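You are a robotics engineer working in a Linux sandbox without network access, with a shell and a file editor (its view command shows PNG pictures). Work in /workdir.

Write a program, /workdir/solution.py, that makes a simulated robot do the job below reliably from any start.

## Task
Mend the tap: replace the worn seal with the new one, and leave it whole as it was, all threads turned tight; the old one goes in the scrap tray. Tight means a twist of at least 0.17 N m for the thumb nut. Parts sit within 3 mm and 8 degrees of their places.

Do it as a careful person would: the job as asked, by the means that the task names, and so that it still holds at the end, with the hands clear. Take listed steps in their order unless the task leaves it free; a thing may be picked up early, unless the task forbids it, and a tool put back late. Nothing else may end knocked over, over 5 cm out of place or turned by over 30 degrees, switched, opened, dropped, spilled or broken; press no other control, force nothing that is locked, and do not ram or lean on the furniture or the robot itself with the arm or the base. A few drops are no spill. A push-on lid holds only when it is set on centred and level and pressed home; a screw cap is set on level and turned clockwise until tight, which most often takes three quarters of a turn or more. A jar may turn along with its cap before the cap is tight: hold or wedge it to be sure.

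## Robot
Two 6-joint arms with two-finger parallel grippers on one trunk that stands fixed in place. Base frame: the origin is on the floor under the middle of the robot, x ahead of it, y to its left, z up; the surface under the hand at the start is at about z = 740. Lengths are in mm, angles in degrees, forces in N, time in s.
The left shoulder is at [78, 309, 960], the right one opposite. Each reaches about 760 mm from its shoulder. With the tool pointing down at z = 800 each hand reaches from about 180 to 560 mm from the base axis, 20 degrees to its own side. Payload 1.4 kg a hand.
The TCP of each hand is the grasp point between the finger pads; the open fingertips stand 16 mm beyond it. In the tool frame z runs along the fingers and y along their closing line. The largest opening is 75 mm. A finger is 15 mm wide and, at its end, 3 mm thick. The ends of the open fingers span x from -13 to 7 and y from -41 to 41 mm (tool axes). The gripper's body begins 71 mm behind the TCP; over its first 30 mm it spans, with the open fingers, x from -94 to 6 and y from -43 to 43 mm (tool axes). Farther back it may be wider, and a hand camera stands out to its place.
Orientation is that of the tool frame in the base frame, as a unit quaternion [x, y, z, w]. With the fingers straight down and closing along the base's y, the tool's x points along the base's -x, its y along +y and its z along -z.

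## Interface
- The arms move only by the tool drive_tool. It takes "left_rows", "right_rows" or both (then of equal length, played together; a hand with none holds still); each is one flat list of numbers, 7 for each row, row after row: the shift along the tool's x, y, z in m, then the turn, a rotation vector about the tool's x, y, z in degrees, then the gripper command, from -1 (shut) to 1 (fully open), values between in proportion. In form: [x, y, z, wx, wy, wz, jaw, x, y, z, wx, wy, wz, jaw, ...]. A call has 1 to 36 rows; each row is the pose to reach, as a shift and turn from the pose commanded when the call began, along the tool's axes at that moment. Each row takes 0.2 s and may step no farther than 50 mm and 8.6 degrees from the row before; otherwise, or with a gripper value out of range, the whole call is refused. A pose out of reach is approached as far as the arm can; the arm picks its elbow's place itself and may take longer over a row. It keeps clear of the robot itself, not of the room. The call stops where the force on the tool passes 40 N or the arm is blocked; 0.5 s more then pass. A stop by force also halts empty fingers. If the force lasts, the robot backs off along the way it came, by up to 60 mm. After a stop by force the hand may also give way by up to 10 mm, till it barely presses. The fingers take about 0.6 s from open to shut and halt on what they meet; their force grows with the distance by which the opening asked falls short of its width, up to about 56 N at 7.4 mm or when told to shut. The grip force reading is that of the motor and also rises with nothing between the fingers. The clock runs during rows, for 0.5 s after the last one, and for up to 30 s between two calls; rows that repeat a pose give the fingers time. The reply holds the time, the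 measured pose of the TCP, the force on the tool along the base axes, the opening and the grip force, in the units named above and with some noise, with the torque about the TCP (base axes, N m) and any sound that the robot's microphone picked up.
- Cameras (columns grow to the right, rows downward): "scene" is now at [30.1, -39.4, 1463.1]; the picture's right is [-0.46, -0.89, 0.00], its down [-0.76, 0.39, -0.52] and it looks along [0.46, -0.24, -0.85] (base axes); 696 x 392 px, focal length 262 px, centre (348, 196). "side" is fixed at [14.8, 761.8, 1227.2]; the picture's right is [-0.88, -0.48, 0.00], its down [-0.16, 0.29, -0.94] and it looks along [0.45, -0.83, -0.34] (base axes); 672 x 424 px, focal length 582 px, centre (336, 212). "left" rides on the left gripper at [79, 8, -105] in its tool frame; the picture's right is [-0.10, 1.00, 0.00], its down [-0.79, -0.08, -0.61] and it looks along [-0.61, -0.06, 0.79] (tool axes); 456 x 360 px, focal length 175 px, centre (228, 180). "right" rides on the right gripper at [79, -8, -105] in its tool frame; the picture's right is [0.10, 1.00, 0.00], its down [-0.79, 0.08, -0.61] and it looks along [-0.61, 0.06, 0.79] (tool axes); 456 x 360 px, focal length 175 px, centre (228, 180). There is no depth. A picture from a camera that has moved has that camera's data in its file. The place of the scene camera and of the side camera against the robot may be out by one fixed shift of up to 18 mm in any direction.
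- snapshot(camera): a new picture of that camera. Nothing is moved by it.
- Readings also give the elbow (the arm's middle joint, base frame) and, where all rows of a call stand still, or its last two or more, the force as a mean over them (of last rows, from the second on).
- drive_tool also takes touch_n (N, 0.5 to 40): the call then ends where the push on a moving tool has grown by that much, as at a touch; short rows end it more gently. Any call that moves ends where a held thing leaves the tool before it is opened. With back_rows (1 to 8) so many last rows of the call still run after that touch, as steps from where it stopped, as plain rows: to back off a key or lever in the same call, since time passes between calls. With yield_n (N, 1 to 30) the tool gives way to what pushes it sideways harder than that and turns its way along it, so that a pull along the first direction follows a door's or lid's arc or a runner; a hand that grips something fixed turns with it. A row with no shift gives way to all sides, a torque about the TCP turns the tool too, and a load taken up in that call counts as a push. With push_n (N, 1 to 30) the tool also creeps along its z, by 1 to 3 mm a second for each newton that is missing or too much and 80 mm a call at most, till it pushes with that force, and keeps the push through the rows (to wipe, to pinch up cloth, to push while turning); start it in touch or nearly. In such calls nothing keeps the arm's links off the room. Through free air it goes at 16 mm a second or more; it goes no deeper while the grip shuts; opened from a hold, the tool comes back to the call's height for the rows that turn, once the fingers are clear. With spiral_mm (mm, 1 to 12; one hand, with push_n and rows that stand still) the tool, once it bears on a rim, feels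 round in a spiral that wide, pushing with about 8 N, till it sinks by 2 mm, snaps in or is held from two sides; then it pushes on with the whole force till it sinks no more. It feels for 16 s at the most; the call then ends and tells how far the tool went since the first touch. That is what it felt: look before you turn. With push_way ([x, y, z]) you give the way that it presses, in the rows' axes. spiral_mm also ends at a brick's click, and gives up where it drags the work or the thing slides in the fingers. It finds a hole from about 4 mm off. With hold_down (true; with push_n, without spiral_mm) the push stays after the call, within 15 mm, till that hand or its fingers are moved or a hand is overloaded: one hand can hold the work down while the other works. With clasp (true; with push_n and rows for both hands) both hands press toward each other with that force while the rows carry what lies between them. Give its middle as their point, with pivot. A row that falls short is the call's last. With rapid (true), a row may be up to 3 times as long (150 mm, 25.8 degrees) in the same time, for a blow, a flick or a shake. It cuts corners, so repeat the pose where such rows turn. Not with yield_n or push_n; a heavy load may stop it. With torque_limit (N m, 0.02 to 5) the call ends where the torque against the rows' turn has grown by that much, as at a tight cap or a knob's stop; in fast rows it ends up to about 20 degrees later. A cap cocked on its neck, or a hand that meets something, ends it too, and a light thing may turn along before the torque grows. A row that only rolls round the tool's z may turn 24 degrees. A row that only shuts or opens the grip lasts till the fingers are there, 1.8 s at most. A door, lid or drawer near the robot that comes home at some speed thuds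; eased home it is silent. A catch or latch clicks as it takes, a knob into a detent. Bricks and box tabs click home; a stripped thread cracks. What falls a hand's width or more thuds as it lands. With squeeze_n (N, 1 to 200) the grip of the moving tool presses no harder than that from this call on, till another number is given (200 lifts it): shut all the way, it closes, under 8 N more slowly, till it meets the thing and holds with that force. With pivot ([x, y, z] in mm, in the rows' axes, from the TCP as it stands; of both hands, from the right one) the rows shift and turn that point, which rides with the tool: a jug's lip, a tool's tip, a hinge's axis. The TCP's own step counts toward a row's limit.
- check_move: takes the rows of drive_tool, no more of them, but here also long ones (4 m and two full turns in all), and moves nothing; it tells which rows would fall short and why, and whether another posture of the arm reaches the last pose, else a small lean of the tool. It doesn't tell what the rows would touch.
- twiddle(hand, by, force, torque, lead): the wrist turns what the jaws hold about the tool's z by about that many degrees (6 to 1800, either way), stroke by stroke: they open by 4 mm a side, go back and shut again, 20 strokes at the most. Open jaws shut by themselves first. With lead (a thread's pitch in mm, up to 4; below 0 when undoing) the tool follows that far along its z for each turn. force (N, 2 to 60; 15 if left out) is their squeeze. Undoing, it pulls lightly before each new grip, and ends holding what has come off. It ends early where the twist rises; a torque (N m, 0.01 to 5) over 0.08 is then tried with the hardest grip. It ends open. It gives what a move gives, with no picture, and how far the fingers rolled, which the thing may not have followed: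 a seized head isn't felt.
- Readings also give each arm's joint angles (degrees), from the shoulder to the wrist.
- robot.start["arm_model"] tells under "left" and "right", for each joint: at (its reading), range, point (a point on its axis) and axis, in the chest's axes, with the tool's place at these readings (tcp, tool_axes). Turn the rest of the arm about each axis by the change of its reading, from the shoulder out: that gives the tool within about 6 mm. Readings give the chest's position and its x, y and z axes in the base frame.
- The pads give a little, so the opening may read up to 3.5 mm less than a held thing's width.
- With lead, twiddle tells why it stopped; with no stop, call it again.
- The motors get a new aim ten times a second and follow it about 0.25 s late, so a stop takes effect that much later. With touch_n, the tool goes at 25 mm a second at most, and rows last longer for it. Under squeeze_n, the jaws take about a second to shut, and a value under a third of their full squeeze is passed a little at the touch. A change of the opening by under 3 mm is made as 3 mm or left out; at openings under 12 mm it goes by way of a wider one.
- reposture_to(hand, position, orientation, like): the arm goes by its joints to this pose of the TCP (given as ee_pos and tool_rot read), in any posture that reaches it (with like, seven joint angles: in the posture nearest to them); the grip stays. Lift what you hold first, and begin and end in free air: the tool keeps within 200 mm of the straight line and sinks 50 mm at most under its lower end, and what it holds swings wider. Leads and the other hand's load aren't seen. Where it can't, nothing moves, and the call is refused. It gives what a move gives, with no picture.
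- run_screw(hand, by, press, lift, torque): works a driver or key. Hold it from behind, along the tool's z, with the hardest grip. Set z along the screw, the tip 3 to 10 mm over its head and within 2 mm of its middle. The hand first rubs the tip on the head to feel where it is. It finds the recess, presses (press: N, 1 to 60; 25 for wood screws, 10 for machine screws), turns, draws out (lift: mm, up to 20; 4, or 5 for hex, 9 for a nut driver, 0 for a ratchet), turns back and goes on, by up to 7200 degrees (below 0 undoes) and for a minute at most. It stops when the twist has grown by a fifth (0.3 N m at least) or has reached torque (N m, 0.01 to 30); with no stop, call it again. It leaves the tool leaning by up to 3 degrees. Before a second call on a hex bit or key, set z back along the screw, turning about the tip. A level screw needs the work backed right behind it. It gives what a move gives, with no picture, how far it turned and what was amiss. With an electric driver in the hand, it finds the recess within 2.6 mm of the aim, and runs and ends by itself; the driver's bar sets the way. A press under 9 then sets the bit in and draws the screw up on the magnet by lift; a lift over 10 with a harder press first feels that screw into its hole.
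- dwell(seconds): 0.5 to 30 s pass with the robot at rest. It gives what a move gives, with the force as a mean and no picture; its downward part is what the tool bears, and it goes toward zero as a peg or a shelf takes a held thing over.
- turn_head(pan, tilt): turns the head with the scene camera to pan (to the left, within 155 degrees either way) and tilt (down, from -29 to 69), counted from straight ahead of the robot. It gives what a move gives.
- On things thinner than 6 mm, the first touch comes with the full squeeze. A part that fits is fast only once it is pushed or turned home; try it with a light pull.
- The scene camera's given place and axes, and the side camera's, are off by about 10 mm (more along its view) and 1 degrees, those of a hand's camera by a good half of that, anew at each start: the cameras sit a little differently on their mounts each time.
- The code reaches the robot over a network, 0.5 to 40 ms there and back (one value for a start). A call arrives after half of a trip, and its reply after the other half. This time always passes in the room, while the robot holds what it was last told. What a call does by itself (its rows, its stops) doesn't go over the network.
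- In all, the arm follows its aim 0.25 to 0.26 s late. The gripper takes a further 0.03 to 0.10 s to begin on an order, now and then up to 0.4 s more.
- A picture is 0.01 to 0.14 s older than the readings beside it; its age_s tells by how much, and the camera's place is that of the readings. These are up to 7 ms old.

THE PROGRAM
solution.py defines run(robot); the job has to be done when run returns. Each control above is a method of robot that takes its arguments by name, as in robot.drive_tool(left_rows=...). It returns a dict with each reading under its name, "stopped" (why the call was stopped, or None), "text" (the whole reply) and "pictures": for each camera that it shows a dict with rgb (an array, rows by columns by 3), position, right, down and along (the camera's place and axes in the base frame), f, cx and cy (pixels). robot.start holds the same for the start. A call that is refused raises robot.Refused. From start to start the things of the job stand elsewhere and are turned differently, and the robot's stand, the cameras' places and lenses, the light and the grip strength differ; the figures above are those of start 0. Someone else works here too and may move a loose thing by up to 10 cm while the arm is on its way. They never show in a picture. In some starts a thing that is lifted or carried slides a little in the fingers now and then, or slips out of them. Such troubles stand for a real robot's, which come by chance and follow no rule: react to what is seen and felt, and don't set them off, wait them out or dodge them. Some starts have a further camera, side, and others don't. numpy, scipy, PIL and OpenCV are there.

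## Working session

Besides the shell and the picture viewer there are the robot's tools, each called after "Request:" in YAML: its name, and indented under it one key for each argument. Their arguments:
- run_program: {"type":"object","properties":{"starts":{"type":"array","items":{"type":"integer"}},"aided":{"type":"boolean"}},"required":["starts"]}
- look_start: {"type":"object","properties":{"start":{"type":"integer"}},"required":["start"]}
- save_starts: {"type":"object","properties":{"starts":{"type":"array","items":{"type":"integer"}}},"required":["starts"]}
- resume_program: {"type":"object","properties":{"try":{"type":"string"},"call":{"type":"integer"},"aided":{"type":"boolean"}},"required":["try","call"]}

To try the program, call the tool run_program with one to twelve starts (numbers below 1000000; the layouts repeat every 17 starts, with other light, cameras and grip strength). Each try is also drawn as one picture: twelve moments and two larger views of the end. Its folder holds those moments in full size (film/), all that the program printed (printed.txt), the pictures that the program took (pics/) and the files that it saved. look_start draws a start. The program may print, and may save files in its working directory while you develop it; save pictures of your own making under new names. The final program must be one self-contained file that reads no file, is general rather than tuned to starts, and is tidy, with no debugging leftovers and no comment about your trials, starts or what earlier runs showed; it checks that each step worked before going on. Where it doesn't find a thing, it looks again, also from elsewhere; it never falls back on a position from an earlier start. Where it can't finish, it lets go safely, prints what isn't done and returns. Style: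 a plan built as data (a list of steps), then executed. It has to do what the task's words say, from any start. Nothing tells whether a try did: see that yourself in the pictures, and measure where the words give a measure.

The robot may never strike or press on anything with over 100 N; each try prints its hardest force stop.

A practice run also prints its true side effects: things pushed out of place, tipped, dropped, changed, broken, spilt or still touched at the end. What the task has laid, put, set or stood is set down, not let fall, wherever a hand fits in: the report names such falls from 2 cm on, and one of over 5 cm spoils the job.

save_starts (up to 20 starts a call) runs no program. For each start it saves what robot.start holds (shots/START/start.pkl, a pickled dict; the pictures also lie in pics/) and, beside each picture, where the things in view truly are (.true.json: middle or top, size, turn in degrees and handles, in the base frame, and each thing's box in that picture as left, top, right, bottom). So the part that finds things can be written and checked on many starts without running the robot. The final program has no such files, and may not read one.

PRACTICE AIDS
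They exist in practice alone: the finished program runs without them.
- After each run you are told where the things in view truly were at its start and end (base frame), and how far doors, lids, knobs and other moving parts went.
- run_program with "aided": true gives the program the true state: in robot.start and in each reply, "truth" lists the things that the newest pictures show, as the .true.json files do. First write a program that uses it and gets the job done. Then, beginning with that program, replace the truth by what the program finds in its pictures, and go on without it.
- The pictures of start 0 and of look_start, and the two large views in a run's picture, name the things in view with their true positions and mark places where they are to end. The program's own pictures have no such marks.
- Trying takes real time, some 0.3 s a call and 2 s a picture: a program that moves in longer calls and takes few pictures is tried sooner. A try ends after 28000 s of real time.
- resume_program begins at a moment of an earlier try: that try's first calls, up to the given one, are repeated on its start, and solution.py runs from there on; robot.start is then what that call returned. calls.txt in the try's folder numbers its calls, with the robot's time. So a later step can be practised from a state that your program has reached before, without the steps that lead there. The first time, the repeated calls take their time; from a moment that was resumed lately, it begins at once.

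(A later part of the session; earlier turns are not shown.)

Request:
run_program:
  starts: [17,18,20,24,25,26,28,33]
  aided: true

```text
start 17: the program ran to its end; ended at 732 s after 377 calls; force stops 0; side effects: none; picture: runs/020_start17/film.png
truly, at the start (base frame, mm): new seal middle [360.0, 120.0, 758.0], turned 81.0 degrees; valve body middle [467.0, -66.0, 819.0], turned -90.0 degrees; nozzle flange middle [472.0, -50.0, 865.0], turned -90.0 degrees; thumb nut middle [472.0, -4.0, 853.0], turned -90.0 degrees; thumb nut middle [472.0, -96.0, 853.0], turned -90.0 degrees; tap scrap top [472.0, -315.0, 756.0], turned -90.0 degrees; tap stand middle [472.0, -50.0, 804.0], turned -90.0 degrees; scrap tray middle [472.0, -315.0, 766.0], turned -90.0 degrees; green parts board middle [472.0, -50.0, 746.0], turned -90.0 degrees; blue work t-shirt middle [655.0, 518.0, 784.0], its own corners (two of the hem, then the upper outer ends) [[749.0, 527.0, 745.0], [644.0, 499.0, 742.0], [735.0, 647.0, 752.0], [724.0, 458.0, 741.0]], the middle of its top edge [544.0, 550.0, 745.0], 12% lying open
truly, at the end (base frame, mm): new seal middle [360.0, 120.0, 758.0], turned 81.0 degrees; valve body middle [501.0, 78.0, 769.0], turned 0.0 degrees; nozzle flange middle [504.0, -198.0, 781.0], turned 180.0 degrees; thumb nut middle [427.0, 130.0, 760.0], turned -132.0 degrees; thumb nut middle [383.0, -230.0, 760.0], turned -66.0 degrees; worn seal middle [468.0, -316.0, 762.0], turned -148.0 degrees; tap scrap top [472.0, -315.0, 756.0], turned -90.0 degrees; scrap tray middle [472.0, -315.0, 766.0], turned -90.0 degrees; blue work t-shirt middle [655.0, 518.0, 784.0], its own corners (two of the hem, then the upper outer ends) [[749.0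, 527.0, 745.0], [644.0, 499.0, 742.0], [735.0, 647.0, 752.0], [724.0, 458.0, 741.0]], the middle of its top edge [544.0, 550.0, 745.0], 12% lying open; tap stand middle [467.0, -54.0, 804.0], turned -85.0 degrees
                                                                                                                                                                                                                                                                                                                                                                                                                                                                                                                                                                                                                                                                                                                                                                                                                                                                                                                                                                                                                                                                                                                                                                                                                                                                                                                                                                                                                                                                                                                                                                                                                                                                                                                                                                                                                                                                                                                                                                                                                                                                                                                                                                                                                                                                          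                                                                                                                                                                                                                                                                                                                        .

start 18: the program ran to its end; ended at 1600 s after 1271 calls; force stops 0; side effects: none; picture: runs/020_start18/film.png
truly, at the start (base frame, mm): new seal middle [377.0, 297.0, 758.0], turned 131.0 degrees; valve body middle [466.0, 84.0, 819.0], turned -90.0 degrees; nozzle flange middle [472.0, 100.0, 865.0], turned -90.0 degrees; thumb nut middle [472.0, 146.0, 853.0], turned -90.0 degrees; thumb nut middle [472.0, 54.0, 853.0], turned -90.0 degrees; tap scrap top [472.0, -165.0, 756.0], turned -90.0 degrees; tap stand middle [472.0, 100.0, 804.0], turned -90.0 degrees; green parts board middle [472.0, 100.0, 746.0], turned -90.0 degrees; scrap tray middle [472.0, -165.0, 766.0], turned -90.0 degrees; tap leaflet middle [747.0, 107.0, 873.0], turned -93.0 degrees
truly, at the end (base frame, mm): new seal middle [472.0, 101.0, 805.0], turned 67.0 degrees; valve body middle [428.0, 407.0, 769.0], turned 1.0 degrees; nozzle flange middle [545.0, 247.0, 781.0], turned -90.0 degrees; thumb nut middle [413.0, 235.0, 760.0], turned -31.0 degrees; thumb nut middle [384.0, -76.0, 760.0], turned -71.0 degrees; worn seal middle [475.0, -166.0, 762.0], turned -146.0 degrees; tap scrap top [475.0, -164.0, 756.0], turned -90.0 degrees; tap stand middle [472.0, 100.0, 804.0], turned -90.0 degrees; green parts board middle [472.0, 100.0, 746.0], turned -90.0 degrees; tap leaflet middle [747.0, 107.0, 873.0], turned -93.0 degrees; scrap tray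 middle [475.0, -164.0, 766.0], turned -90.0 degrees
                                                                                                                                                                                                                                                                                                                                                                                                                                                                                                                                                                                                                                                                                                                                                                                                                                                                                                                                                                                                                                                                                                                                                                                                                                                                                                                                                                                                                                                                                                                                                                                                                                                                                                                                                                                                                                                                                                                                                                                                                                                                                                                                                                                                                                                                                                                                                                                                                                           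                                                                                                                                                       .

start 20: the program ran to its end; ended at 364 s after 144 calls; force stops 0; side effects: tap nut2 is still touched; picture: runs/020_start20/film.png
truly, at the start (base frame, mm): new seal middle [543.0, 260.0, 758.0], turned -7.0 degrees; valve body middle [466.0, 34.0, 819.0], turned -90.0 degrees; nozzle flange middle [472.0, 50.0, 865.0], turned -90.0 degrees; thumb nut middle [472.0, 96.0, 853.0], turned -90.0 degrees; thumb nut middle [472.0, 4.0, 853.0], turned -90.0 degrees; tap scrap top [472.0, -215.0, 756.0], turned -90.0 degrees; tap stand middle [472.0, 50.0, 804.0], turned -90.0 degrees; green parts board middle [472.0, 50.0, 746.0], turned -90.0 degrees; scrap tray middle [472.0, -215.0, 766.0], turned -90.0 degrees
truly, at the end (base frame, mm): new seal middle [543.0, 260.0, 758.0], turned -7.0 degrees; valve body middle [466.0, 34.0, 819.0], turned -90.0 degrees; nozzle flange middle [472.0, 49.0, 865.0], turned -90.0 degrees; thumb nut middle [381.0, 232.0, 760.0], turned -29.0 degrees; thumb nut middle [473.0, 4.0, 898.0], turned -6.0 degrees; tap scrap top [472.0, -215.0, 756.0], turned -90.0 degrees; tap stand middle [471.0, 50.0, 804.0], turned -89.0 degrees; green parts board middle [472.0, 50.0, 746.0], turned -90.0 degrees; scrap tray middle [472.0, -215.0, 766.0], turned -90.0 degrees; tap leaflet middle [768.0, 21.0, 873.0], turned -104.0 degrees
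                                                                                                                                                                                                                                                                                                                                                                                                                                                                                                                                                                                                                                                                                                                                                                                                                                                                                                                                                                                                                                                                                                                                                                                                                                                                                                                                                                                                                                                                                                                                                                                                                                                                                                                                                                                                                                                                                                                                                                                                                                                                                                                                                                                                                                                                                                                                                                                                                                                                                                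                                                                                                  .

start 24: the program ran to its end; ended at 690 s after 407 calls; force stops 0; side effects: none; picture: runs/020_start24/film.png
truly, at the start (base frame, mm): new seal middle [441.0, 214.0, 758.0], turned -37.0 degrees; valve body middle [416.0, -16.0, 819.0], turned -90.0 degrees; nozzle flange middle [422.0, 0.0, 865.0], turned -90.0 degrees; thumb nut middle [422.0, 46.0, 853.0], turned -90.0 degrees; thumb nut middle [422.0, -46.0, 853.0], turned -90.0 degrees; tap scrap top [422.0, -265.0, 756.0], turned -90.0 degrees; tap stand middle [422.0, 0.0, 804.0], turned -90.0 degrees; green parts board middle [422.0, 0.0, 746.0], turned -90.0 degrees; scrap tray middle [422.0, -265.0, 766.0], turned -90.0 degrees
truly, at the end (base frame, mm): new seal middle [422.0, 0.0, 804.0], turned -81.0 degrees; valve body middle [451.0, 145.0, 769.0], turned 0.0 degrees; nozzle flange middle [467.0, -150.0, 781.0], turned -180.0 degrees; thumb nut middle [332.0, 179.0, 760.0], turned -129.0 degrees; thumb nut middle [334.0, -180.0, 760.0], turned -141.0 degrees; worn seal middle [420.0, -266.0, 762.0], turned -141.0 degrees; tap scrap top [422.0, -265.0, 756.0], turned -90.0 degrees; tap stand middle [422.0, 0.0, 804.0], turned -90.0 degrees; green parts board middle [422.0, 0.0, 746.0], turned -90.0 degrees; scrap tray middle [422.0, -265.0, 766.0], turned -90.0 degrees; tap leaflet middle [743.0, -63.0, 873.0], turned -86.0 degrees
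                                                                                                                                                                                                                                                                                                                                                                                                                                                                                                                                                                                                                                                                                                                                                                                                                                                                                                                                                                                                                                                                                                                                                                                                                                                                                                                                                                                                                                                                                                                                                                                                                                                                                                                                                                                                                                                                                                                                                                                                                                                                                                                                                                                                                                                                                                                                                                                                                                                                                                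                                                                                                  .

start 25: the program ran to its end; ended at 390 s after 160 calls; force stops 0; side effects: tap nut2 is still touched; picture: runs/020_start25/film.png
truly, at the start (base frame, mm): new seal middle [418.0, 232.0, 758.0], turned 6.0 degrees; valve body middle [516.0, 34.0, 819.0], turned -90.0 degrees; nozzle flange middle [522.0, 50.0, 865.0], turned -90.0 degrees; thumb nut middle [522.0, 96.0, 853.0], turned -90.0 degrees; thumb nut middle [522.0, 4.0, 853.0], turned -90.0 degrees; tap scrap top [522.0, -215.0, 756.0], turned -90.0 degrees; tap stand middle [522.0, 50.0, 804.0], turned -90.0 degrees; green parts board middle [522.0, 50.0, 746.0], turned -90.0 degrees; scrap tray middle [522.0, -215.0, 766.0], turned -90.0 degrees
truly, at the end (base frame, mm): new seal middle [418.0, 232.0, 758.0], turned 6.0 degrees; valve body middle [516.0, 34.0, 819.0], turned -89.0 degrees; nozzle flange middle [522.0, 49.0, 865.0], turned -91.0 degrees; thumb nut middle [478.0, 184.0, 760.0], turned -31.0 degrees; thumb nut middle [521.0, -1.0, 892.0], turned -9.0 degrees; tap scrap top [522.0, -215.0, 756.0], turned -90.0 degrees; tap stand middle [522.0, 50.0, 804.0], turned -90.0 degrees; green parts board middle [522.0, 50.0, 746.0], turned -90.0 degrees; scrap tray middle [522.0, -215.0, 766.0], turned -90.0 degrees; tap leaflet middle [824.0, -28.0, 873.0], turned -87.0 degrees
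                                                                                                                                                                                                                                                                                                                                                                                                                                                                                                                                                                                                                                                                                                                                                                                                                                                                                                                                                                                                                                                                                                                                                                                                                                                                                                                                                                                                                                                                                                                                                                                                                                                                                                                                                                                                                                                                                                                                                                                                                                                                                                                                                                                                                                                                                                                                                                                                                                                                                                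                                                                                                  .

start 26: the program ran to its end; ended at 2176 s after 1791 calls; force stops 0; side effects: tap seat is still touched; picture: runs/020_start26/film.png
truly, at the start (base frame, mm): new seal middle [565.0, 325.0, 758.0], turned 73.0 degrees; valve body middle [516.0, 84.0, 819.0], turned -90.0 degrees; nozzle flange middle [522.0, 100.0, 865.0], turned -90.0 degrees; thumb nut middle [522.0, 146.0, 853.0], turned -90.0 degrees; thumb nut middle [522.0, 54.0, 853.0], turned -90.0 degrees; tap scrap top [522.0, -165.0, 756.0], turned -90.0 degrees; tap stand middle [522.0, 100.0, 804.0], turned -90.0 degrees; green parts board middle [522.0, 100.0, 746.0], turned -90.0 degrees; scrap tray middle [522.0, -165.0, 766.0], turned -90.0 degrees
truly, at the end (base frame, mm): new seal middle [521.0, 100.0, 806.0], turned 16.0 degrees; valve body middle [506.0, 394.0, 769.0], turned 0.0 degrees; nozzle flange middle [552.0, 250.0, 781.0], turned 0.0 degrees; thumb nut middle [429.0, 279.0, 760.0], turned -109.0 degrees; thumb nut middle [432.0, -78.0, 760.0], turned -76.0 degrees; worn seal middle [530.0, -167.0, 762.0], turned -94.0 degrees; tap scrap top [522.0, -165.0, 756.0], turned -90.0 degrees; tap stand middle [522.0, 100.0, 804.0], turned -90.0 degrees; green parts board middle [522.0, 100.0, 746.0], turned -90.0 degrees; tap leaflet middle [799.0, 94.0, 873.0], turned -88.0 degrees; scrap tray middle [522.0, -165.0, 766.0], turned -90.0 degrees
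                                                                                                                                                                                                                                                                                                                                                                                                                                                                                                                                                                                                                                                                                                                                                                                                                                                                                                                                                                                                                                                                                                                                                                                                                                                                                                                                                                                                                                                                                                                                                                                                                                                                                                                                                                                                                                                                                                                                                                                                                                                                                                                                                                                                                                                                                                                                                                                                                                                                                                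                                                                                                  .

start 28: the program ran to its end; ended at 809 s after 540 calls; force stops 0; side effects: none; picture: runs/020_start28/film.png
truly, at the start (base frame, mm): new seal middle [424.0, 202.0, 758.0], turned -169.0 degrees; valve body middle [416.0, 34.0, 819.0], turned -90.0 degrees; nozzle flange middle [422.0, 50.0, 865.0], turned -90.0 degrees; thumb nut middle [422.0, 96.0, 853.0], turned -90.0 degrees; thumb nut middle [422.0, 4.0, 853.0], turned -90.0 degrees; tap scrap top [422.0, -215.0, 756.0], turned -90.0 degrees; scrap tray middle [422.0, -215.0, 766.0], turned -90.0 degrees; tap stand middle [422.0, 50.0, 804.0], turned -90.0 degrees; green parts board middle [422.0, 50.0, 746.0], turned -90.0 degrees; blue work t-shirt middle [605.0, 618.0, 784.0], its own corners (two of the hem, then the upper outer ends) [[699.0, 627.0, 745.0], [594.0, 599.0, 742.0], [685.0, 747.0, 752.0], [674.0, 558.0, 741.0]], the middle of its top edge [494.0, 650.0, 745.0], 12% lying open
truly, at the end (base frame, mm): new seal middle [422.0, 51.0, 804.0], turned 157.0 degrees; valve body middle [392.0, 313.0, 769.0], turned 0.0 degrees; nozzle flange middle [495.0, 216.0, 781.0], turned -90.0 degrees; thumb nut middle [334.0, 230.0, 760.0], turned -119.0 degrees; thumb nut middle [334.0, -129.0, 760.0], turned -75.0 degrees; worn seal middle [422.0, -215.0, 762.0], turned -121.0 degrees; tap scrap top [422.0, -215.0, 756.0], turned -90.0 degrees; tap stand middle [422.0, 50.0, 804.0], turned -90.0 degrees; green parts board middle [422.0, 50.0, 746.0], turned -90.0 degrees; scrap tray middle [422.0, -215.0, 766.0], turned -90.0 degrees; tap leaflet middle [721.0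, 86.0, 873.0], turned -76.0 degrees
                                                                                                                                                                                                                                                                                                                                                                                                                                                                                                                                                                                                                                                                                                                                                                                                                                                                                                                                                                                                                                                                                                                                                                                                                                                                                                                                                                                                                                                                                                                                                                                                                                                                                                                                                                                                                                                                                                                                                                                                                                                                                                                                                                                                                                                                                                                                                                                                                                                           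                                                                                                                                       .

start 33: the program ran to its end; ended at 452 s after 211 calls; force stops 0; side effects: none; picture: runs/020_start33/film.png
truly, at the start (base frame, mm): new seal middle [453.0, 295.0, 758.0], turned 57.0 degrees; valve body middle [416.0, 84.0, 819.0], turned -90.0 degrees; nozzle flange middle [422.0, 100.0, 865.0], turned -90.0 degrees; thumb nut middle [422.0, 146.0, 853.0], turned -90.0 degrees; thumb nut middle [422.0, 54.0, 853.0], turned -90.0 degrees; tap scrap top [422.0, -165.0, 756.0], turned -90.0 degrees; tap stand middle [422.0, 100.0, 804.0], turned -90.0 degrees; scrap tray middle [422.0, -165.0, 766.0], turned -90.0 degrees; green parts board middle [422.0, 100.0, 746.0], turned -90.0 degrees
truly, at the end (base frame, mm): new seal middle [453.0, 295.0, 758.0], turned 57.0 degrees; valve body middle [435.0, 230.0, 769.0], turned 0.0 degrees; nozzle flange middle [390.0, 354.0, 781.0], turned -90.0 degrees; thumb nut middle [330.0, 279.0, 760.0], turned -110.0 degrees; thumb nut middle [495.0, -55.0, 760.0], turned 160.0 degrees; worn seal middle [427.0, -166.0, 762.0], turned -68.0 degrees; tap scrap top [425.0, -168.0, 756.0], turned -90.0 degrees; scrap tray middle [425.0, -168.0, 766.0], turned -90.0 degrees; tap stand middle [422.0, 100.0, 804.0], turned -90.0 degrees; green parts board middle [422.0, 100.0, 746.0], turned -90.0 degrees; tap leaflet middle [703.0, -23.0, 873.0], turned -82.0 degrees
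                                                                                                                                                                                                                                                                                                                                                                                                                                                                                                                                                                                                                                                                                                                                                                                                                                                                                                                                                                                                                                                                                                                                                                                                                                                                                                                                                                                                                                                                                                                                                                                                                                                                                                                                                                                                                                                                                                                                                                                                                                                                                                                                                                                                                                                                                                                                                                                                                                                                                                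                                                                                                  .
```

```bash
cd /workdir; for k in 17 18 20 24 25 26 28 33; do echo "=== $k"; grep -E "=====|^[a-z_]+ [a-zN ]+:|STOPPED|TEXT|RECOVERED|END|Error|Trouble|Lost" runs/020_start$k/printed.txt | cut -c1-150 | awk '!/=====/ || /[5-9] (scrap|mount)|2 unscrew/'; done
```

```text
=== 17
[89 202s] ===== 2 unscrew right nut real 520
unscrew right nut: the right nut is not where it was
[113 240s] RECOVERED the right nut is not where it was
unscrew right nut: the right nut is not where it was
[160 352s] RECOVERED the right nut is not where it was
[253 530s] ===== 5 scrap worn seal real 1001
scrap worn seal: the worn seal is not where it was
scrap worn seal: the worn seal is nowhere to be seen
scrap worn seal: the worn seal is nowhere to be seen
scrap worn seal: the worn seal is nowhere to be seen
scrap worn seal: the worn seal is nowhere to be seen
    raise Trouble(f'the {part.name} is nowhere to be seen')
<run_path>.Trouble: the worn seal is nowhere to be seen
[377 732s] END real 1166
=== 18
unscrew left nut: the left nut is not where it was
[86 205s] RECOVERED the left nut is not where it was
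[86 205s] ===== 2 unscrew right nut real 445
[194 444s] ===== 5 scrap worn seal real 836
scrap worn seal: the fingers missed the worn seal
[214 475s] RECOVERED the fingers missed the worn seal
[240 508s] ===== 6 mount new seal real 906
mount new seal: the new seal does not go on
[515 802s] RECOVERED the new seal does not go on
mount new seal: the new seal does not go on
[815 1120s] RECOVERED the new seal does not go on
mount new seal: the new seal does not go on
[1018 1329s] RECOVERED the new seal does not go on
mount new seal: the new seal does not go on
[1234 1559s] RECOVERED the new seal does not go on
mount new seal: the new seal does not go home
    raise Trouble(f'the {part.name} does not go home')
<run_path>.Trouble: the new seal does not go home
[1271 1600s] END real 2381
=== 20
[77 191s] ===== 2 unscrew right nut real 441
unscrew right nut: there is no room for the right nut
unscrew right nut: there is no room for the right nut
unscrew right nut: there is no room for the right nut
unscrew right nut: there is no room for the right nut
unscrew right nut: there is no room for the right nut
    raise Trouble(f'there is no room for the {part.name}')
<run_path>.Trouble: there is no room for the right nut
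[144 364s] END real 796
=== 24
[77 188s] ===== 2 unscrew right nut real 406
unscrew right nut: the right nut is not where it was
[99 222s] RECOVERED the right nut is not where it was
[197 448s] ===== 5 scrap worn seal real 802
[223 485s] ===== 6 mount new seal real 838
mount new seal: the new seal does not go home
[351 620s] RECOVERED the new seal does not go home
mount new seal: the fingers missed the new seal
[364 637s] RECOVERED the fingers missed the new seal
mount new seal: the fingers missed the new seal
[376 653s] RECOVERED the fingers missed the new seal
   STOPPED 389 stopped in row 2 (left hand): the held thing left the tool; the commanded pose is now the measured one
   TEXT 389 stopped in row 2 (left hand): the held thing left the tool; the commanded pose is now the measured one
mount new seal: the left hand was stopped: stopped in row 2 (left hand): the held thing left the tool; the commanded pose is now the measured one
[392 672s] RECOVERED the left hand was stopped: stopped in row 2 (left hand): the held thing left the tool; the commanded pose is now the measured one
mount new seal: the fingers missed the new seal
    raise Trouble(f'the fingers missed the {part.name}')
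<run_path>.Trouble: the fingers missed the new seal
[407 690s] END real 1059
=== 25
[91 211s] ===== 2 unscrew right nut real 474
unscrew right nut: there is no room for the right nut
unscrew right nut: there is no room for the right nut
unscrew right nut: there is no room for the right nut
unscrew right nut: there is no room for the right nut
unscrew right nut: there is no room for the right nut
    raise Trouble(f'there is no room for the {part.name}')
<run_path>.Trouble: there is no room for the right nut
[160 390s] END real 824
=== 26
[81 194s] ===== 2 unscrew right nut real 463
   STOPPED 101 stopped in row 5 (right hand): the held thing left the tool; the commanded pose is now the measured one
   TEXT 101 stopped in row 5 (right hand): the held thing left the tool; the commanded pose is now the measured one
unscrew right nut: the right hand was stopped: stopped in row 5 (right hand): the held thing left the tool; the commanded pose is now the measured one
[103 232s] RECOVERED the right hand was stopped: stopped in row 5 (right hand): the held thing left the tool; the commanded pose is now the measured o
[227 483s] ===== 5 scrap worn seal real 1007
[278 558s] ===== 6 mount new seal real 1089
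mount new seal: the new seal does not go on
[613 921s] RECOVERED the new seal does not go on
mount new seal: the new seal does not go on
[935 1267s] RECOVERED the new seal does not go on
mount new seal: the new seal does not go on
[1283 1645s] RECOVERED the new seal does not go on
mount new seal: the new seal does not go on
[1538 1910s] RECOVERED the new seal does not go on
mount new seal: the new seal does not go on
    raise Trouble(f'the {part.name} does not go on')
<run_path>.Trouble: the new seal does not go on
[1791 2176s] END real 3463
=== 28
[76 186s] ===== 2 unscrew right nut real 418
[181 418s] ===== 5 scrap worn seal real 823
[214 462s] ===== 6 mount new seal real 866
mount new seal: the new seal does not go on
[445 702s] RECOVERED the new seal does not go on
mount new seal: the new seal does not go home
[505 768s] RECOVERED the new seal does not go home
mount new seal: the fingers missed the new seal
[516 781s] RECOVERED the fingers missed the new seal
mount new seal: the fingers missed the new seal
[530 798s] RECOVERED the fingers missed the new seal
mount new seal: the fingers missed the new seal
    raise Trouble(f'the fingers missed the {part.name}')
<run_path>.Trouble: the fingers missed the new seal
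[540 809s] END real 1305
=== 33
[74 181s] ===== 2 unscrew right nut real 416
   STOPPED 127 stopped in row 9 (right hand): the held thing left the tool; the commanded pose is now the measured one
   TEXT 127 heard: thud
   TEXT 127 stopped in row 9 (right hand): the held thing left the tool; the commanded pose is now the measured one
unscrew right nut: the right hand was stopped: stopped in row 9 (right hand): the held thing left the tool; the commanded pose is now the measured one
unscrew right nut: the right nut is not where it was
[145 361s] RECOVERED the right nut is not where it was
[185 417s] ===== 5 scrap worn seal real 819
TypeError: unsupported operand type(s) for -: 'NoneType' and 'float'
[211 452s] END real 861
```

```bash
cd /workdir; for k in 20 25; do echo "=== $k"; awk '/===== 2/{f=1} f' runs/020_start$k/printed.txt | grep -v "^ *\.$" | cut -c1-165 | tail -42 | head -26; done
```

```text
=== 20
[127 339s]    move r [ -1. -46. 124.] miss [ -0.5   0.  -12.8  -0.1   0.1   0.6] F [-11.5  -5.5 -11.2] load 0.4
[128 341s]    move r [ -1. -46. 124.] miss [  0.1   0.2 -11.8   0.1  -0.    0.6] F [ -8.4  -4.7 -12.9] load 2.5
[129 342s]    move r [ -1. -46. 124.] miss [  0.3   0.3 -11.    0.1  -0.    0.5] F [ -4.5  -1.8 -15.7] load 5.0
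[130 344s]    move r [ -1. -46. 109.] miss [ 0.2  0.4  1.5  0.1 -0.1  0.1] F [9.7 7.7 1.1] load 0.0
[131 349s]    stroke [-1.6 -0.3 -2.9 -0.   0.1  0.5] 23.6 60.2 Tz -0.1 z 99.2
[132 350s]    move r [ -2. -46. 123.] miss [ 0.4 -0.1  1.4  0.1 -0.   0.3] F [-1.8  0.  -3.8] load 0.4
unscrew right nut: there is no room for the right nut
[133 351s]    grip 42.4 42.4 0.0 shift [2.3 1.4 5.4]
[134 353s]    move r [ -1. -46. 128.] miss [-1.  -0.9 -1.9 -0.1  0.2  0.2] F [ 0.   1.  -4.8] load 0.4
[135 354s]    move r [ -1. -46. 132.] miss [-0.5 -0.7  3.   0.1 -0.1  0.2] F [-4.8 -1.6 -5. ] load 0.4
unscrew right nut: there is no room for the right nut
[136 355s]    grip 42.4 42.4 0.0 shift [-0.2  0.4  0. ]
[137 356s]    move r [ -2. -47. 135.] miss [ 0.6  0.7  2.1  0.3 -0.1  0. ] F [-0.2  1.1 -3.5] load 0.4
[138 357s]    move r [ -2. -47. 139.] miss [ 1.1  0.2  1.1  0.2 -0.2 -0. ] F [-3.8 -1.4 -3.6] load 0.4
unscrew right nut: there is no room for the right nut
[139 359s]    grip 42.4 42.4 0.1 shift [-0.2 -0.  -0. ]
[140 360s]    move r [ -1. -47. 140.] miss [ 0.2  0.2  1.5  0.1 -0.1  0. ] F [ 5.5  4.7 -1.7] load 0.4
[141 361s]    move r [ -1. -47. 144.] miss [-0.1 -0.4 -2.2  0.   0.  -0. ] F [-1.5 -0.9 -4.4] load 0.4
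unscrew right nut: there is no room for the right nut
[142 362s]    grip 42.4 42.4 0.1 shift [0.1 0.1 0.2]
[143 363s]    move r [ -1. -47. 142.] miss [ 0.8  0.3  3.3  0.1 -0.2 -0. ] F [-3.4 -0.8 -4.6] load 0.4
[144 364s]    move r [ -1. -47. 146.] miss [ 1.1  0.2  3.4  0.2 -0.3 -0. ] F [-2.7 -1.6 -4.7] load 0.4
unscrew right nut: there is no room for the right nut
last):
  File "solution.py", line 1611, in run
    rig.attempt(action, name) if hasattr(rig, 'attempt') else getattr(rig, action)(rig.parts.get(name))
=== 25
[143 364s]    move r [ -1. -48. 120.] miss [ -0.2   0.3 -12.7  -0.2  -0.    0.7] F [-8.5 -1.4 -9.7] load 0.4
[144 365s]    move r [ -1. -48. 120.] miss [  0.    0.4 -12.1  -0.1  -0.1   0.7] F [ -0.3   1.5 -10.4] load 2.5
[145 367s]    move r [ -1. -48. 120.] miss [  0.4   0.9 -11.2  -0.   -0.2   0.6] F [ -8.1  -3.6 -16.2] load 5.0
[146 368s]    move r [ -1. -48. 105.] miss [-0.2  0.6  1.6  0.2 -0.1 -0.1] F [7.8 3.8 0.9] load 0.0
[147 373s]    stroke [-1.2 -2.6 -6.3 -0.3  0.3  0.3] 23.8 58.4 Tz -0.1 z 99.2
[148 375s]    move r [ -1. -49. 120.] miss [-0.8 -2.4 -4.  -0.2  0.5  0.3] F [-4.1 -0.7 -4.2] load 0.4
unscrew right nut: there is no room for the right nut
[149 376s]    grip 42.1 42.1 0.1 shift [1.9 1.7 5.7]
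[150 378s]    move r [ -2. -51. 125.] miss [ 0.1 -1.1  0.5 -0.1  0.   0.1] F [-3.6 -1.8 -4.2] load 0.4
[151 379s]    move r [ -2. -51. 129.] miss [-1.5 -2.1 -3.4 -0.2  0.5 -0.1] F [-2.9 -0.5 -4.4] load 0.4
unscrew right nut: there is no room for the right nut
[152 380s]    grip 42.1 42.1 0.2 shift [-0.2  0.7  0. ]
[153 381s]    move r [ -3. -53. 126.] miss [ 0.3 -0.2  0.5  0.  -0.  -0. ] F [-1.7  0.4 -2.8] load 0.4
[154 382s]    move r [ -3. -53. 130.] miss [-0.9 -1.  -3.7 -0.1  0.3 -0.1] F [-3.2 -1.6 -4. ] load 0.4
unscrew right nut: there is no room for the right nut
[155 384s]    grip 42.1 42.1 0.0 shift [0.  0.2 0.4]
[156 385s]    move r [ -4. -54. 126.] miss [ 2.5  0.1  5.2  0.3 -0.5 -0.1] F [-4.6 -1.7 -3.8] load 0.4
[157 386s]    move r [ -4. -54. 130.] miss [ 2.3 -0.1  5.7  0.2 -0.4 -0.2] F [-4.3 -2.3 -4.4] load 0.4
unscrew right nut: there is no room for the right nut
[158 387s]    grip 42.1 42.1 0.0 shift [0.  0.1 0.1]
[159 388s]    move r [ -2. -54. 136.] miss [ 0.4 -0.1  3.7  0.3 -0.2 -0.2] F [ 5.4  3.6 -1.5] load 0.4
[160 390s]    move r [ -2. -54. 140.] miss [ 0.3  0.1 -0.1  0.3 -0.2 -0.2] F [-0.7  0.5  1.9] load 0.4
unscrew right nut: there is no room for the right nut
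last):
  File "solution.py", line 1611, in run
    rig.attempt(action, name) if hasattr(rig, 'attempt') else getattr(rig, action)(rig.parts.get(name))
```

```bash
cd /workdir; awk '/===== 2/{f=1} /===== 3/{f=0} f' runs/020_start17/printed.txt | grep -v "move " | cut -c1-165 | head -50
```

```text
[89 202s] ===== 2 unscrew right nut real 520
[93 212s] look#19 r jump [ 2.8 -1.6 -0.9] [(0.99, 86), (0.98, 265)] stand [-5.4 -4.1  4.9]
[93 212s]    right nut [ -1.5 -49.9  93.3] [-0.  -0.   4.9] moved [-0.  -0.   0.3] score 0.96 true-est [ 0.5 -0.1 -0.3] yaw 5 tilt 0
[96 215s]    settle True 3 from [ 4.  -1.4  5.4] to [ 1.3  0.4  0.5  0.2 -0.2 -0.2]
[98 217s] look#20 r jump [0.6 0.2 0.3] [(1.0, 73), (0.93, 270)] stand [-5.4 -4.1  4.9]
[98 217s]    right nut [ -1.4 -49.9  93.5] [ 0.  -0.   4.9] moved [-0.   0.   0.2] score 0.96 true-est [ 0.4 -0.1 -0.5] yaw 5 tilt 0
[98 217s]    settle True 0 from [0.7 0.2 1. ] to [ 0.7  0.2  1.   0.1 -0.  -0.2]
[99 220s]    stroke [-2.3 -2.7 -0.6 -0.3  0.8 -0.2] 34.4 0.0 Tz 0.07 z 93.5
[100 220s] look#21 r jump [-2.8  6.3 -0.2] [(0.82, 44), (0.85, 245)] stand [-5.3 -4.1  5. ]
[100 220s]    right nut [ -1.3 -50.1  93.3] [ 0. -0.  5.] moved [-0.1 -0.2 -0.2] score 0.0 true-est [ 0.3  0.1 -0.3] yaw 5 tilt 0
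[101 220s] look#22 r jump [0.1 0.  0.1] [(0.98, 45), (0.85, 247)] stand [-5.2 -4.3  5. ]
[101 220s]    right nut [ -1.2 -50.2  93.2] [ 0. -0.  5.] moved [-0.  -0.2 -0.3] score 0.0 true-est [ 0.2  0.2 -0.2] yaw 5 tilt 0
unscrew right nut: the right nut is not where it was
[102 222s]    grip 42.2 42.2 0.0 shift [1.  0.3 1.3]
[103 223s]    grip 34.4 34.4 0.1 shift [-0.2 -0.1  0.2]
[109 232s] overview [471.29 -48.66 756.67] [-0.3   2.08 -0.68]
[109 232s] SEARCH right nut [   2.9 -212.6    0.1] 0.52 true-est [ -3.9 162.6  92.9] yaw 5 tilt 0
[111 236s] look#24 l jump [-1.3 -2.1  1.7] [(0.98, 122), (0.85, 292)] stand [-5.  -5.2  5. ]
[111 236s] SEARCH right nut False 0.0 
[111 236s]    right nut [ -0.9 -51.   93. ] [0. 0. 5.] moved [ 0. -0.  0.] score 0.0 true-est [-0.1  1.  -0. ] yaw 5 tilt 0
[111 236s]    right nut [   9.5 -276.1    4.1] [ 0.  -0.  -0.8] moved [12.1 -8.   0.1] score 0.41 true-est [-10.5 226.1  88.9] yaw 5 tilt 0
[113 240s] look#25 l jump [-2.6 -2.6  1.8] [(0.89, 126), (0.85, 316)] stand [-5.1 -6.1  5. ]
[113 240s] SEARCH right nut False 0.0 
[113 240s]    right nut [ -1.3 -52.1  94.2] [ 0. -0.  5.] moved [-0.2 -0.2  1.2] score 0.88 true-est [ 0.3  2.1 -1.2] yaw 5 tilt 0
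[113 240s] RECOVERED the right nut is not where it was
[116 248s] look#26 r jump [ 3.9 -5.3 -0.6] [(0.93, 87), (0.86, 270)] stand [-5.1 -6.   5. ]
[116 248s]    right nut [ -1.1 -52.1  93.5] [0. 0. 5.] moved [ 0.2 -0.1 -0.7] score 0.94 true-est [ 0.1  2.1 -0.5] yaw 5 tilt 0
[117 249s]    settle True 1 from [ 0.9 -3.6  3.5] to [ 1.4 -0.8  1.6 -0.4 -0.2 -0.1]
[119 251s] look#27 r jump [0.6 0.2 0.4] [(1.0, 73), (0.96, 268)] stand [-5.1 -6.   5. ]
[119 251s]    right nut [ -1.  -51.8  93.4] [0. 0. 5.] moved [ 0.1 -0.  -0. ] score 0.91 true-est [-0.   1.8 -0.4] yaw 5 tilt 0
[120 252s]    settle True 1 from [ 1.1 -0.3  2.4] to [-0.5  0.4 -0.1  0.2 -0.1  0. ]
[121 255s]    stroke [-3.3 -2.9 -1.7 -0.3  0.7 -0.3] 34.4 0.0 Tz 0.1 z 93.4
[122 255s] look#28 r jump [-3.1  6.7 -0.7] [(0.84, 43), (0.85, 247)] stand [-5.1 -6.   5.1]
[122 255s]    right nut [ -1.  -52.   93.5] [ 0.  -0.   5.1] moved [-0.  -0.2  0.1] score 0.79 true-est [ 0.   2.  -0.5] yaw 5 tilt 0
[124 258s]    settle True 2 from [-6.4  3.9 -2.5] to [-0.2  0.3 -0.4 -0.2 -0.4 -0.2]
[125 261s]    stroke [-0.2 -1.6  0.3 -0.7 -0.6 -0.1] 23.3 56.1 Tz -0.07 z 93.5
[126 266s]    stroke [-0.7 -2.3 -0.7 -0.8 -0.3 -0.1] 23.3 56.3 Tz -0.05 z 93.8
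[127 270s]    stroke [-0.3 -2.2 -0.2 -0.7 -0.5 -0.1] 23.3 56.0 Tz -0.13 z 94.0
[128 276s]    stroke [-0.2 -2.4 -1.2 -0.6 -0.6  0.1] 23.3 56.4 Tz -0.09 z 94.3
[129 280s]    stroke [-0.  -2.3 -0.8 -0.6 -0.6  0. ] 23.3 55.8 Tz -0.1 z 94.5
[130 285s]    stroke [ 0.2 -2.1 -1.  -0.6 -0.6 -0.1] 23.3 55.8 Tz -0.08 z 94.8
[131 290s]    stroke [ 0.1 -2.2 -0.6 -0.8 -0.3  0.1] 23.3 55.7 Tz -0.06 z 95.0
[132 293s]    stroke [ 0.7  0.5 -2.5  0.3 -0.  -0.2] 34.4 0.1 Tz 0.04 z 95.3
[133 293s] look#29 r jump [0.2 0.5 0.1] [(0.98, 44), (0.84, 248)] stand [-4.9 -5.9  5.1]
[133 293s]    right nut [ -0.9 -51.9  95.4] [ 0.  -0.   5.1] moved [-0.  -0.1  0.1] score 0.0 true-est [-0.1  1.9 -0.4] yaw -87 tilt 0
[134 293s] look#30 r jump [ 0.2  0.1 -0. ] [(0.98, 44), (0.84, 248)] stand [-4.8 -5.9  5.1]
[134 293s]    right nut [ -0.7 -51.8  95.4] [ 0.  -0.   5.1] moved [-0.  -0.1  0.2] score 0.64 true-est [-0.3  1.8 -0.4] yaw -87 tilt 0
[139 299s]    settle True 5 from [ 0.7  1.  -2.5] to [ 0.2 -0.   1.5  0.2 -0.2 -0.4]
[140 302s]    stroke [-0.1 -1.1  2.4 -0.4 -0.5  0.4] 23.1 56.0 Tz -0.08 z 95.4
[141 307s]    stroke [-0.2 -1.   1.3 -0.2 -0.6  0.3] 23.1 55.6 Tz -0.11 z 95.7
```

```bash
cd /workdir; for k in 17 18 20 24 25 26 28 33; do echo "=== $k"; awk '/===== 3/{exit} /=====/{printf "\n"} /stroke/{s=$0; sub(/.*stroke \[ */,"",s); split(s,a," +"); if ($0 ~ / 3[34]\.[0-9] /) printf "| "; else printf "%s ", a[3]} /load 0.4$/ && /move/ {if (!m) printf "P "; m=1; next} {m=0}' runs/020_start$k/printed.txt | cut -c1-330; echo; done
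```

```text
=== 17


| 2.6 1.5 1. 0.2 -0.4 -0.6 -0.3 | 1.7 -0.6 -1.4 -2.4 -1.2 -2.3 -1.8 | 0.6 -3.8 -2.9 -3.4 -3.5 -2.3 -3.9 | 1.6 P 1.1 P 0.1 P P P 
| | 0.3 -0.7 -0.2 -1.2 -0.8 -1. -0.6 | 2.4 1.3 2.2 2.2 1.4 3. 1.3 | | 1.7 0.4 0.1 0.1 1.6 0.8 0.4 | 1.2 1.1 P 0. P -0.8 P P P 

=== 18


| -1.2 -1.8 -1.8 -2.2 -1.8 -1.7 -1.9 | -2.3 -2.1 -1.4 -0.7 -1. -1.5 -1.6 | -0.7 -0.6 -1.6 -1.6 -1.8 -1.6 -2.1 | -1. -0.4 P 0.2 P 0.2 P P P 
| -0. 1.2 2.7 1.9 2.9 2.4 2.2 | -0.1 0.2 0.4 0.9 0.6 -0.6 -0.4 | 0.7 -0.6 0.5 1.4 0.5 0.3 0.4 | -0.2 0.4 P 1. P -0.2 P P P 

=== 20


| -0.1 -0.8 -1. -0.8 -0.5 -0.3 -0.1 | -0.6 -1.1 -0.8 -1.2 -0.1 -1. -1.3 | -1.5 -1.5 -1.4 -1.1 -1.6 -1.5 -0.8 | -1.3 -1.4 P -1.5 P -0.7 P P P 
| -0.8 -1.7 -2.8 -1.9 -3.5 -2.3 -2.4 | -2.5 -4.1 -4.1 -3.5 -2.6 -3.3 -4.1 | -1.5 -1.4 -3.2 -3.2 -2.6 -2.2 -3.3 | -2. -1.9 -1.7 P -2.9 P P P P P 

=== 24


| 0.7 0. -0.1 0.2 -0.9 -1.6 -0.9 | -1. -1.3 -0.9 -1. -1.1 -1.4 -1.9 | -1.1 -1.7 -1.5 -1.5 -0.8 0.1 -0.9 | -0.5 P -0.5 P -0.7 P P P 
| | 0.2 1.9 0.6 1.6 2. 1.6 1.7 | 1.5 1.4 1. 1.1 1.3 1.2 1. | 0.6 1.3 0.9 0.3 0.3 0.6 0.8 | 0.1 0.8 1.5 P P P 

=== 25


| -3.6 -3.6 -3.3 -4.6 -4.8 -4. -4.1 | -5. -3.8 -2.9 -3. -2.7 -3.1 -3.8 | -3.1 -2.2 -1.5 0.1 -0.7 -1.8 -1.9 | -5.4 P 0.1 P 0.2 P 1.3 P P P 
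| -0.7 -1.7 0.8 2.2 -1. -0.3 -0.6 | -0.8 -3.2 -4.5 -4.9 -4.8 -3.7 -4.9 | -2.7 -3.3 -4.2 -4.5 -4.9 -5.3 -6.5 | -1.4 -7.5 -5.9 P -6.3 P P P P P 

=== 26


| -1.5 -1.1 -1.3 -1.4 -0.5 -0.8 -2.3 | -2.6 -2.7 -1.5 -2.2 -2.7 -2.8 -3.1 | -3. -1.6 0.3 -0.1 -0.9 -0.9 0.4 | -0.4 P -0.5 P 0.3 P P P 
| -2.4 7. P | -1.8 -3.9 -3. -4.3 -3.3 -4.7 -4. | 0.1 -4.6 -4.1 -5. -5.5 -5.6 -3.8 | -2.2 -6.4 -7.8 -6.9 -7.1 -8.7 -7.6 P | 0.2 P 2.7 P P P 

=== 28


| -0.3 -0.8 -1.7 -2. -2.4 -1.8 -2.8 | -0. -0.8 -0.3 -1.7 -1.2 -0.8 -1.4 | 0.3 -2.2 -2.2 -0.7 -0.6 -0.8 -0.9 | -1.6 P -0.8 P -0.3 P P P 
| 0. 0.3 0.6 0.9 0. -0.5 1. | -0.2 0.3 -0.6 0.4 -0.9 -0.5 -1.4 | -0.3 0.2 -0.2 0.3 -0.1 -0. -1.4 | -0.1 -0.7 -0.4 P -0.5 P P P 

=== 33


| -1. -1.2 -1.1 -0.3 -1.3 -1.5 -1.3 | -1.7 -1.8 -2. -1.5 -1.3 -1.5 -1.9 | -1. -1.8 -0.9 -1.3 -1.1 -1.7 -1.2 | -2.3 P -0.4 P 0.5 P P P 
| -0.9 0.7 1.5 0.1 -0.2 0.6 0.2 | -0.8 -0.6 -0.4 0.8 -0.3 1.5 -0.4 | -0.8 -0.8 0.2 0.6 -0.6 -0. -0.3 | -0.1 -0.1 -0.3 -0.5 P P 
```

```bash
cd /workdir; awk '/===== 1/{f=1} /===== 2/{f=0} f' runs/020_start17/printed.txt | cut -c1-150 | tail -42
```

```text
[50 112s]    stroke [-4.2 -1.2 -2.3 -0.3  0.9  0.3] 23.3 56.0 Tz -0.1 z 96.2
[51 117s]    stroke [-4.2 -1.8 -1.8 -0.4  1.  -0. ] 23.3 55.9 Tz -0.12 z 96.5
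[52 120s]    stroke [-3.8 -2.6 -4.2 -0.4  1.  -0.5] 34.2 0.1 Tz 0.04 z 96.7
[53 120s] look#14 l jump [1.6 2.4 0.9] [(1.0, 83), (0.89, 264)] stand [-5.5 -0.   4.8]
[53 120s]    left nut [-9.4 45.8 97. ] [ 0.  -0.   4.8] moved [-0.  -0.   0.2] score 0.85 true-est [ 0.4 -3.8 -1. ] yaw 180 tilt 0
[55 123s]    settle True 2 from [ 4.8  0.4 -3.5] to [-0.7  0.4 -0.2  0.4 -0.3 -0.1]
[56 126s]    stroke [1.  2.3 0.6 0.4 0.3 0.3] 23.3 56.3 Tz -0.08 z 97.0
[57 130s]    stroke [ 1.3  1.4 -3.8 -0.   0.1  0.2] 23.3 55.6 Tz -0.08 z 97.2
[58 135s]    stroke [ 2.8  1.6 -2.9  0.1 -0.3  0.3] 23.3 56.0 Tz -0.09 z 97.5
[59 140s]    stroke [ 1.7  1.5 -3.4  0.1  0.1  0.3] 23.3 56.4 Tz -0.08 z 97.7
[60 146s]    stroke [ 1.9  1.3 -3.5 -0.  -0.   0.4] 23.3 55.5 Tz -0.07 z 98.0
[61 150s]    stroke [ 2.   1.1 -2.3  0.1  0.1  0.5] 23.3 56.3 Tz -0.07 z 98.2
[62 155s]    stroke [ 1.6  1.4 -3.9  0.1  0.2  0.5] 23.3 55.6 Tz -0.1 z 98.5
[63 158s]    stroke [-2.  -3.4 -4.5 -0.7  1.  -0.6] 34.2 0.0 Tz 0.04 z 98.7
[64 158s] look#15 l jump [ 0.4 -1.6  0.8] [(0.99, 89), (0.92, 252)] stand [-5.2 -0.8  5. ]
[64 158s]    left nut [-9.4 45.  98.9] [ 0. -0.  5.] moved [-0.1 -0.1  0.2] score 0.89 true-est [ 0.4 -4.  -0.9] yaw 95 tilt 0
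[68 163s]    settle True 4 from [-1.7 -4.2 -3.9] to [ 0.1 -0.6  0.5  0.   0.1 -0. ]
[69 166s]    stroke [ 1.1  2.   1.6 -0.  -0.1  0.7] 23.1 56.0 Tz -0.08 z 98.9
[70 167s]    move l [ -8.  47. 127.] miss [  0.2   0.8 -13.    0.5   0.6   0.6] F [-12.5  12.6  -1.9] load 0.4
[71 169s]    move l [ -8.  47. 127.] miss [  0.7   0.9 -12.    0.4   0.5   0.7] F [ 2.2 -0.9 -6.8] load 2.5
[72 170s]    move l [ -8.  47. 127.] miss [  1.    0.9 -11.4   0.4   0.5   0.7] F [ 4.9 -4.5 -8.4] load 5.0
[73 172s]    move l [ -8.  47. 112.] miss [ 0.6  0.6  1.3  0.2  0.  -0.2] F [ 5.8 -5.6  0. ] load 0.0
[74 177s]    stroke [1.1 2.4 1.1 0.1 0.1 0.7] 23.1 56.2 Tz -0.08 z 99.2
[75 178s]    move l [ -8.  47. 127.] miss [ -0.2   0.5 -12.2   0.4   0.8   0.5] F [-8.7  9.5 -4.9] load 0.4
[76 180s]    move l [ -8.  47. 127.] miss [  0.4   0.4 -11.3   0.4   0.6   0.6] F [  0.4   0.6 -10.7] load 2.5
[77 181s]    move l [ -8.  47. 127.] miss [  0.9   0.6 -10.3   0.3   0.5   0.7] F [  8.2  -7.9 -10.5] load 5.0
[78 183s]    move l [ -8.  47. 112.] miss [ 0.5  0.1  2.5  0.1  0.  -0.2] F [ 12.5 -10.8   1.4] load 0.0
[79 188s]    stroke [ 1.   2.4  0.1 -0.   0.1  0.6] 23.1 56.1 Tz -0.1 z 99.2
[80 189s]    move l [ -8.  47. 126.] miss [-0.8  0.3  1.   0.2 -0.   0. ] F [-5.7  6.3 -1.1] load 0.4
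[81 189s] look#16 l jump [ 0.  -3.2 -1.2] [(1.0, 56), (0.88, 237)] stand [-5.4 -2.7  4.9]
[81 189s]    left nut [ -9.6  42.9 113.3] [ 0.1 -0.6  5.5] moved [0.3 0.7 0.4] score 0.66 true-est [-0.3 -0.9 -0.3] yaw 5 tilt 0
[81 189s]    left nut [ -8.2  43.6 112.4] [ 0.3 -1.4  5.5] moved [ 1.7  1.4 -0.6] score 0.79 true-est [-1.7 -1.5  0.6] yaw 5 tilt 0
[82 191s]    move l [ -9.  45. 134.] miss [-0.1  0.2  2.  -0.1 -0.1  0.2] F [ 2.3 -2.3  1.6] load 0.4
[83 196s]    move l [-45. 181.  34.] miss [ 1.5 -5.3  1.6 -1.1  0.4 -0.6] F [ 0.5 -2.1  2. ] load 0.4
[84 196s] look#17 l jump [-4.7  4.   0. ] [(0.93, 74), (0.87, 253)] stand [-5.5 -3.3  4.8]
[84 196s]    left nut [-47.7 178.9  21.6] [ -1.1  -0.8 -42.1] moved [ 0.7  0.4 -0. ] score 0.97 true-est [-1.3 -0.1  1.4] yaw -43 tilt 2
[85 198s]    move l [-45. 181.  19.] miss [ 1.1  3.9  0.1  0.6 -0.4  0.8] F [-5.8  4.1  2.7] load 0.4
[86 199s]    move l [-45. 181.  11.] miss [ 0.5  0.1  1.2 -0.3 -0.   0. ] F [-4.   3.8  3.6] load 0.0
[87 201s]    grip 42 42.2 0.0 shift [ 0.  0. -0.]
[88 202s]    move l [-45. 181.  33.] miss [-0.8  0.4 -0.9  0.   0.  -0. ] F [ 0.3 -0.4 -3.7] load 0.0
[89 202s] look#18 l jump [ 0.8 -0.5 -0. ] [(0.94, 69), (0.89, 240)] stand [-5.4 -3.8  4.8]
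[89 202s]    left nut [-45.6 181.   -0. ] [  0.   -0.  -41.4] moved [-1.1  1.  -0. ] score 0.92 true-est [ 0.6 -1.   0. ] yaw -42 tilt 0
```

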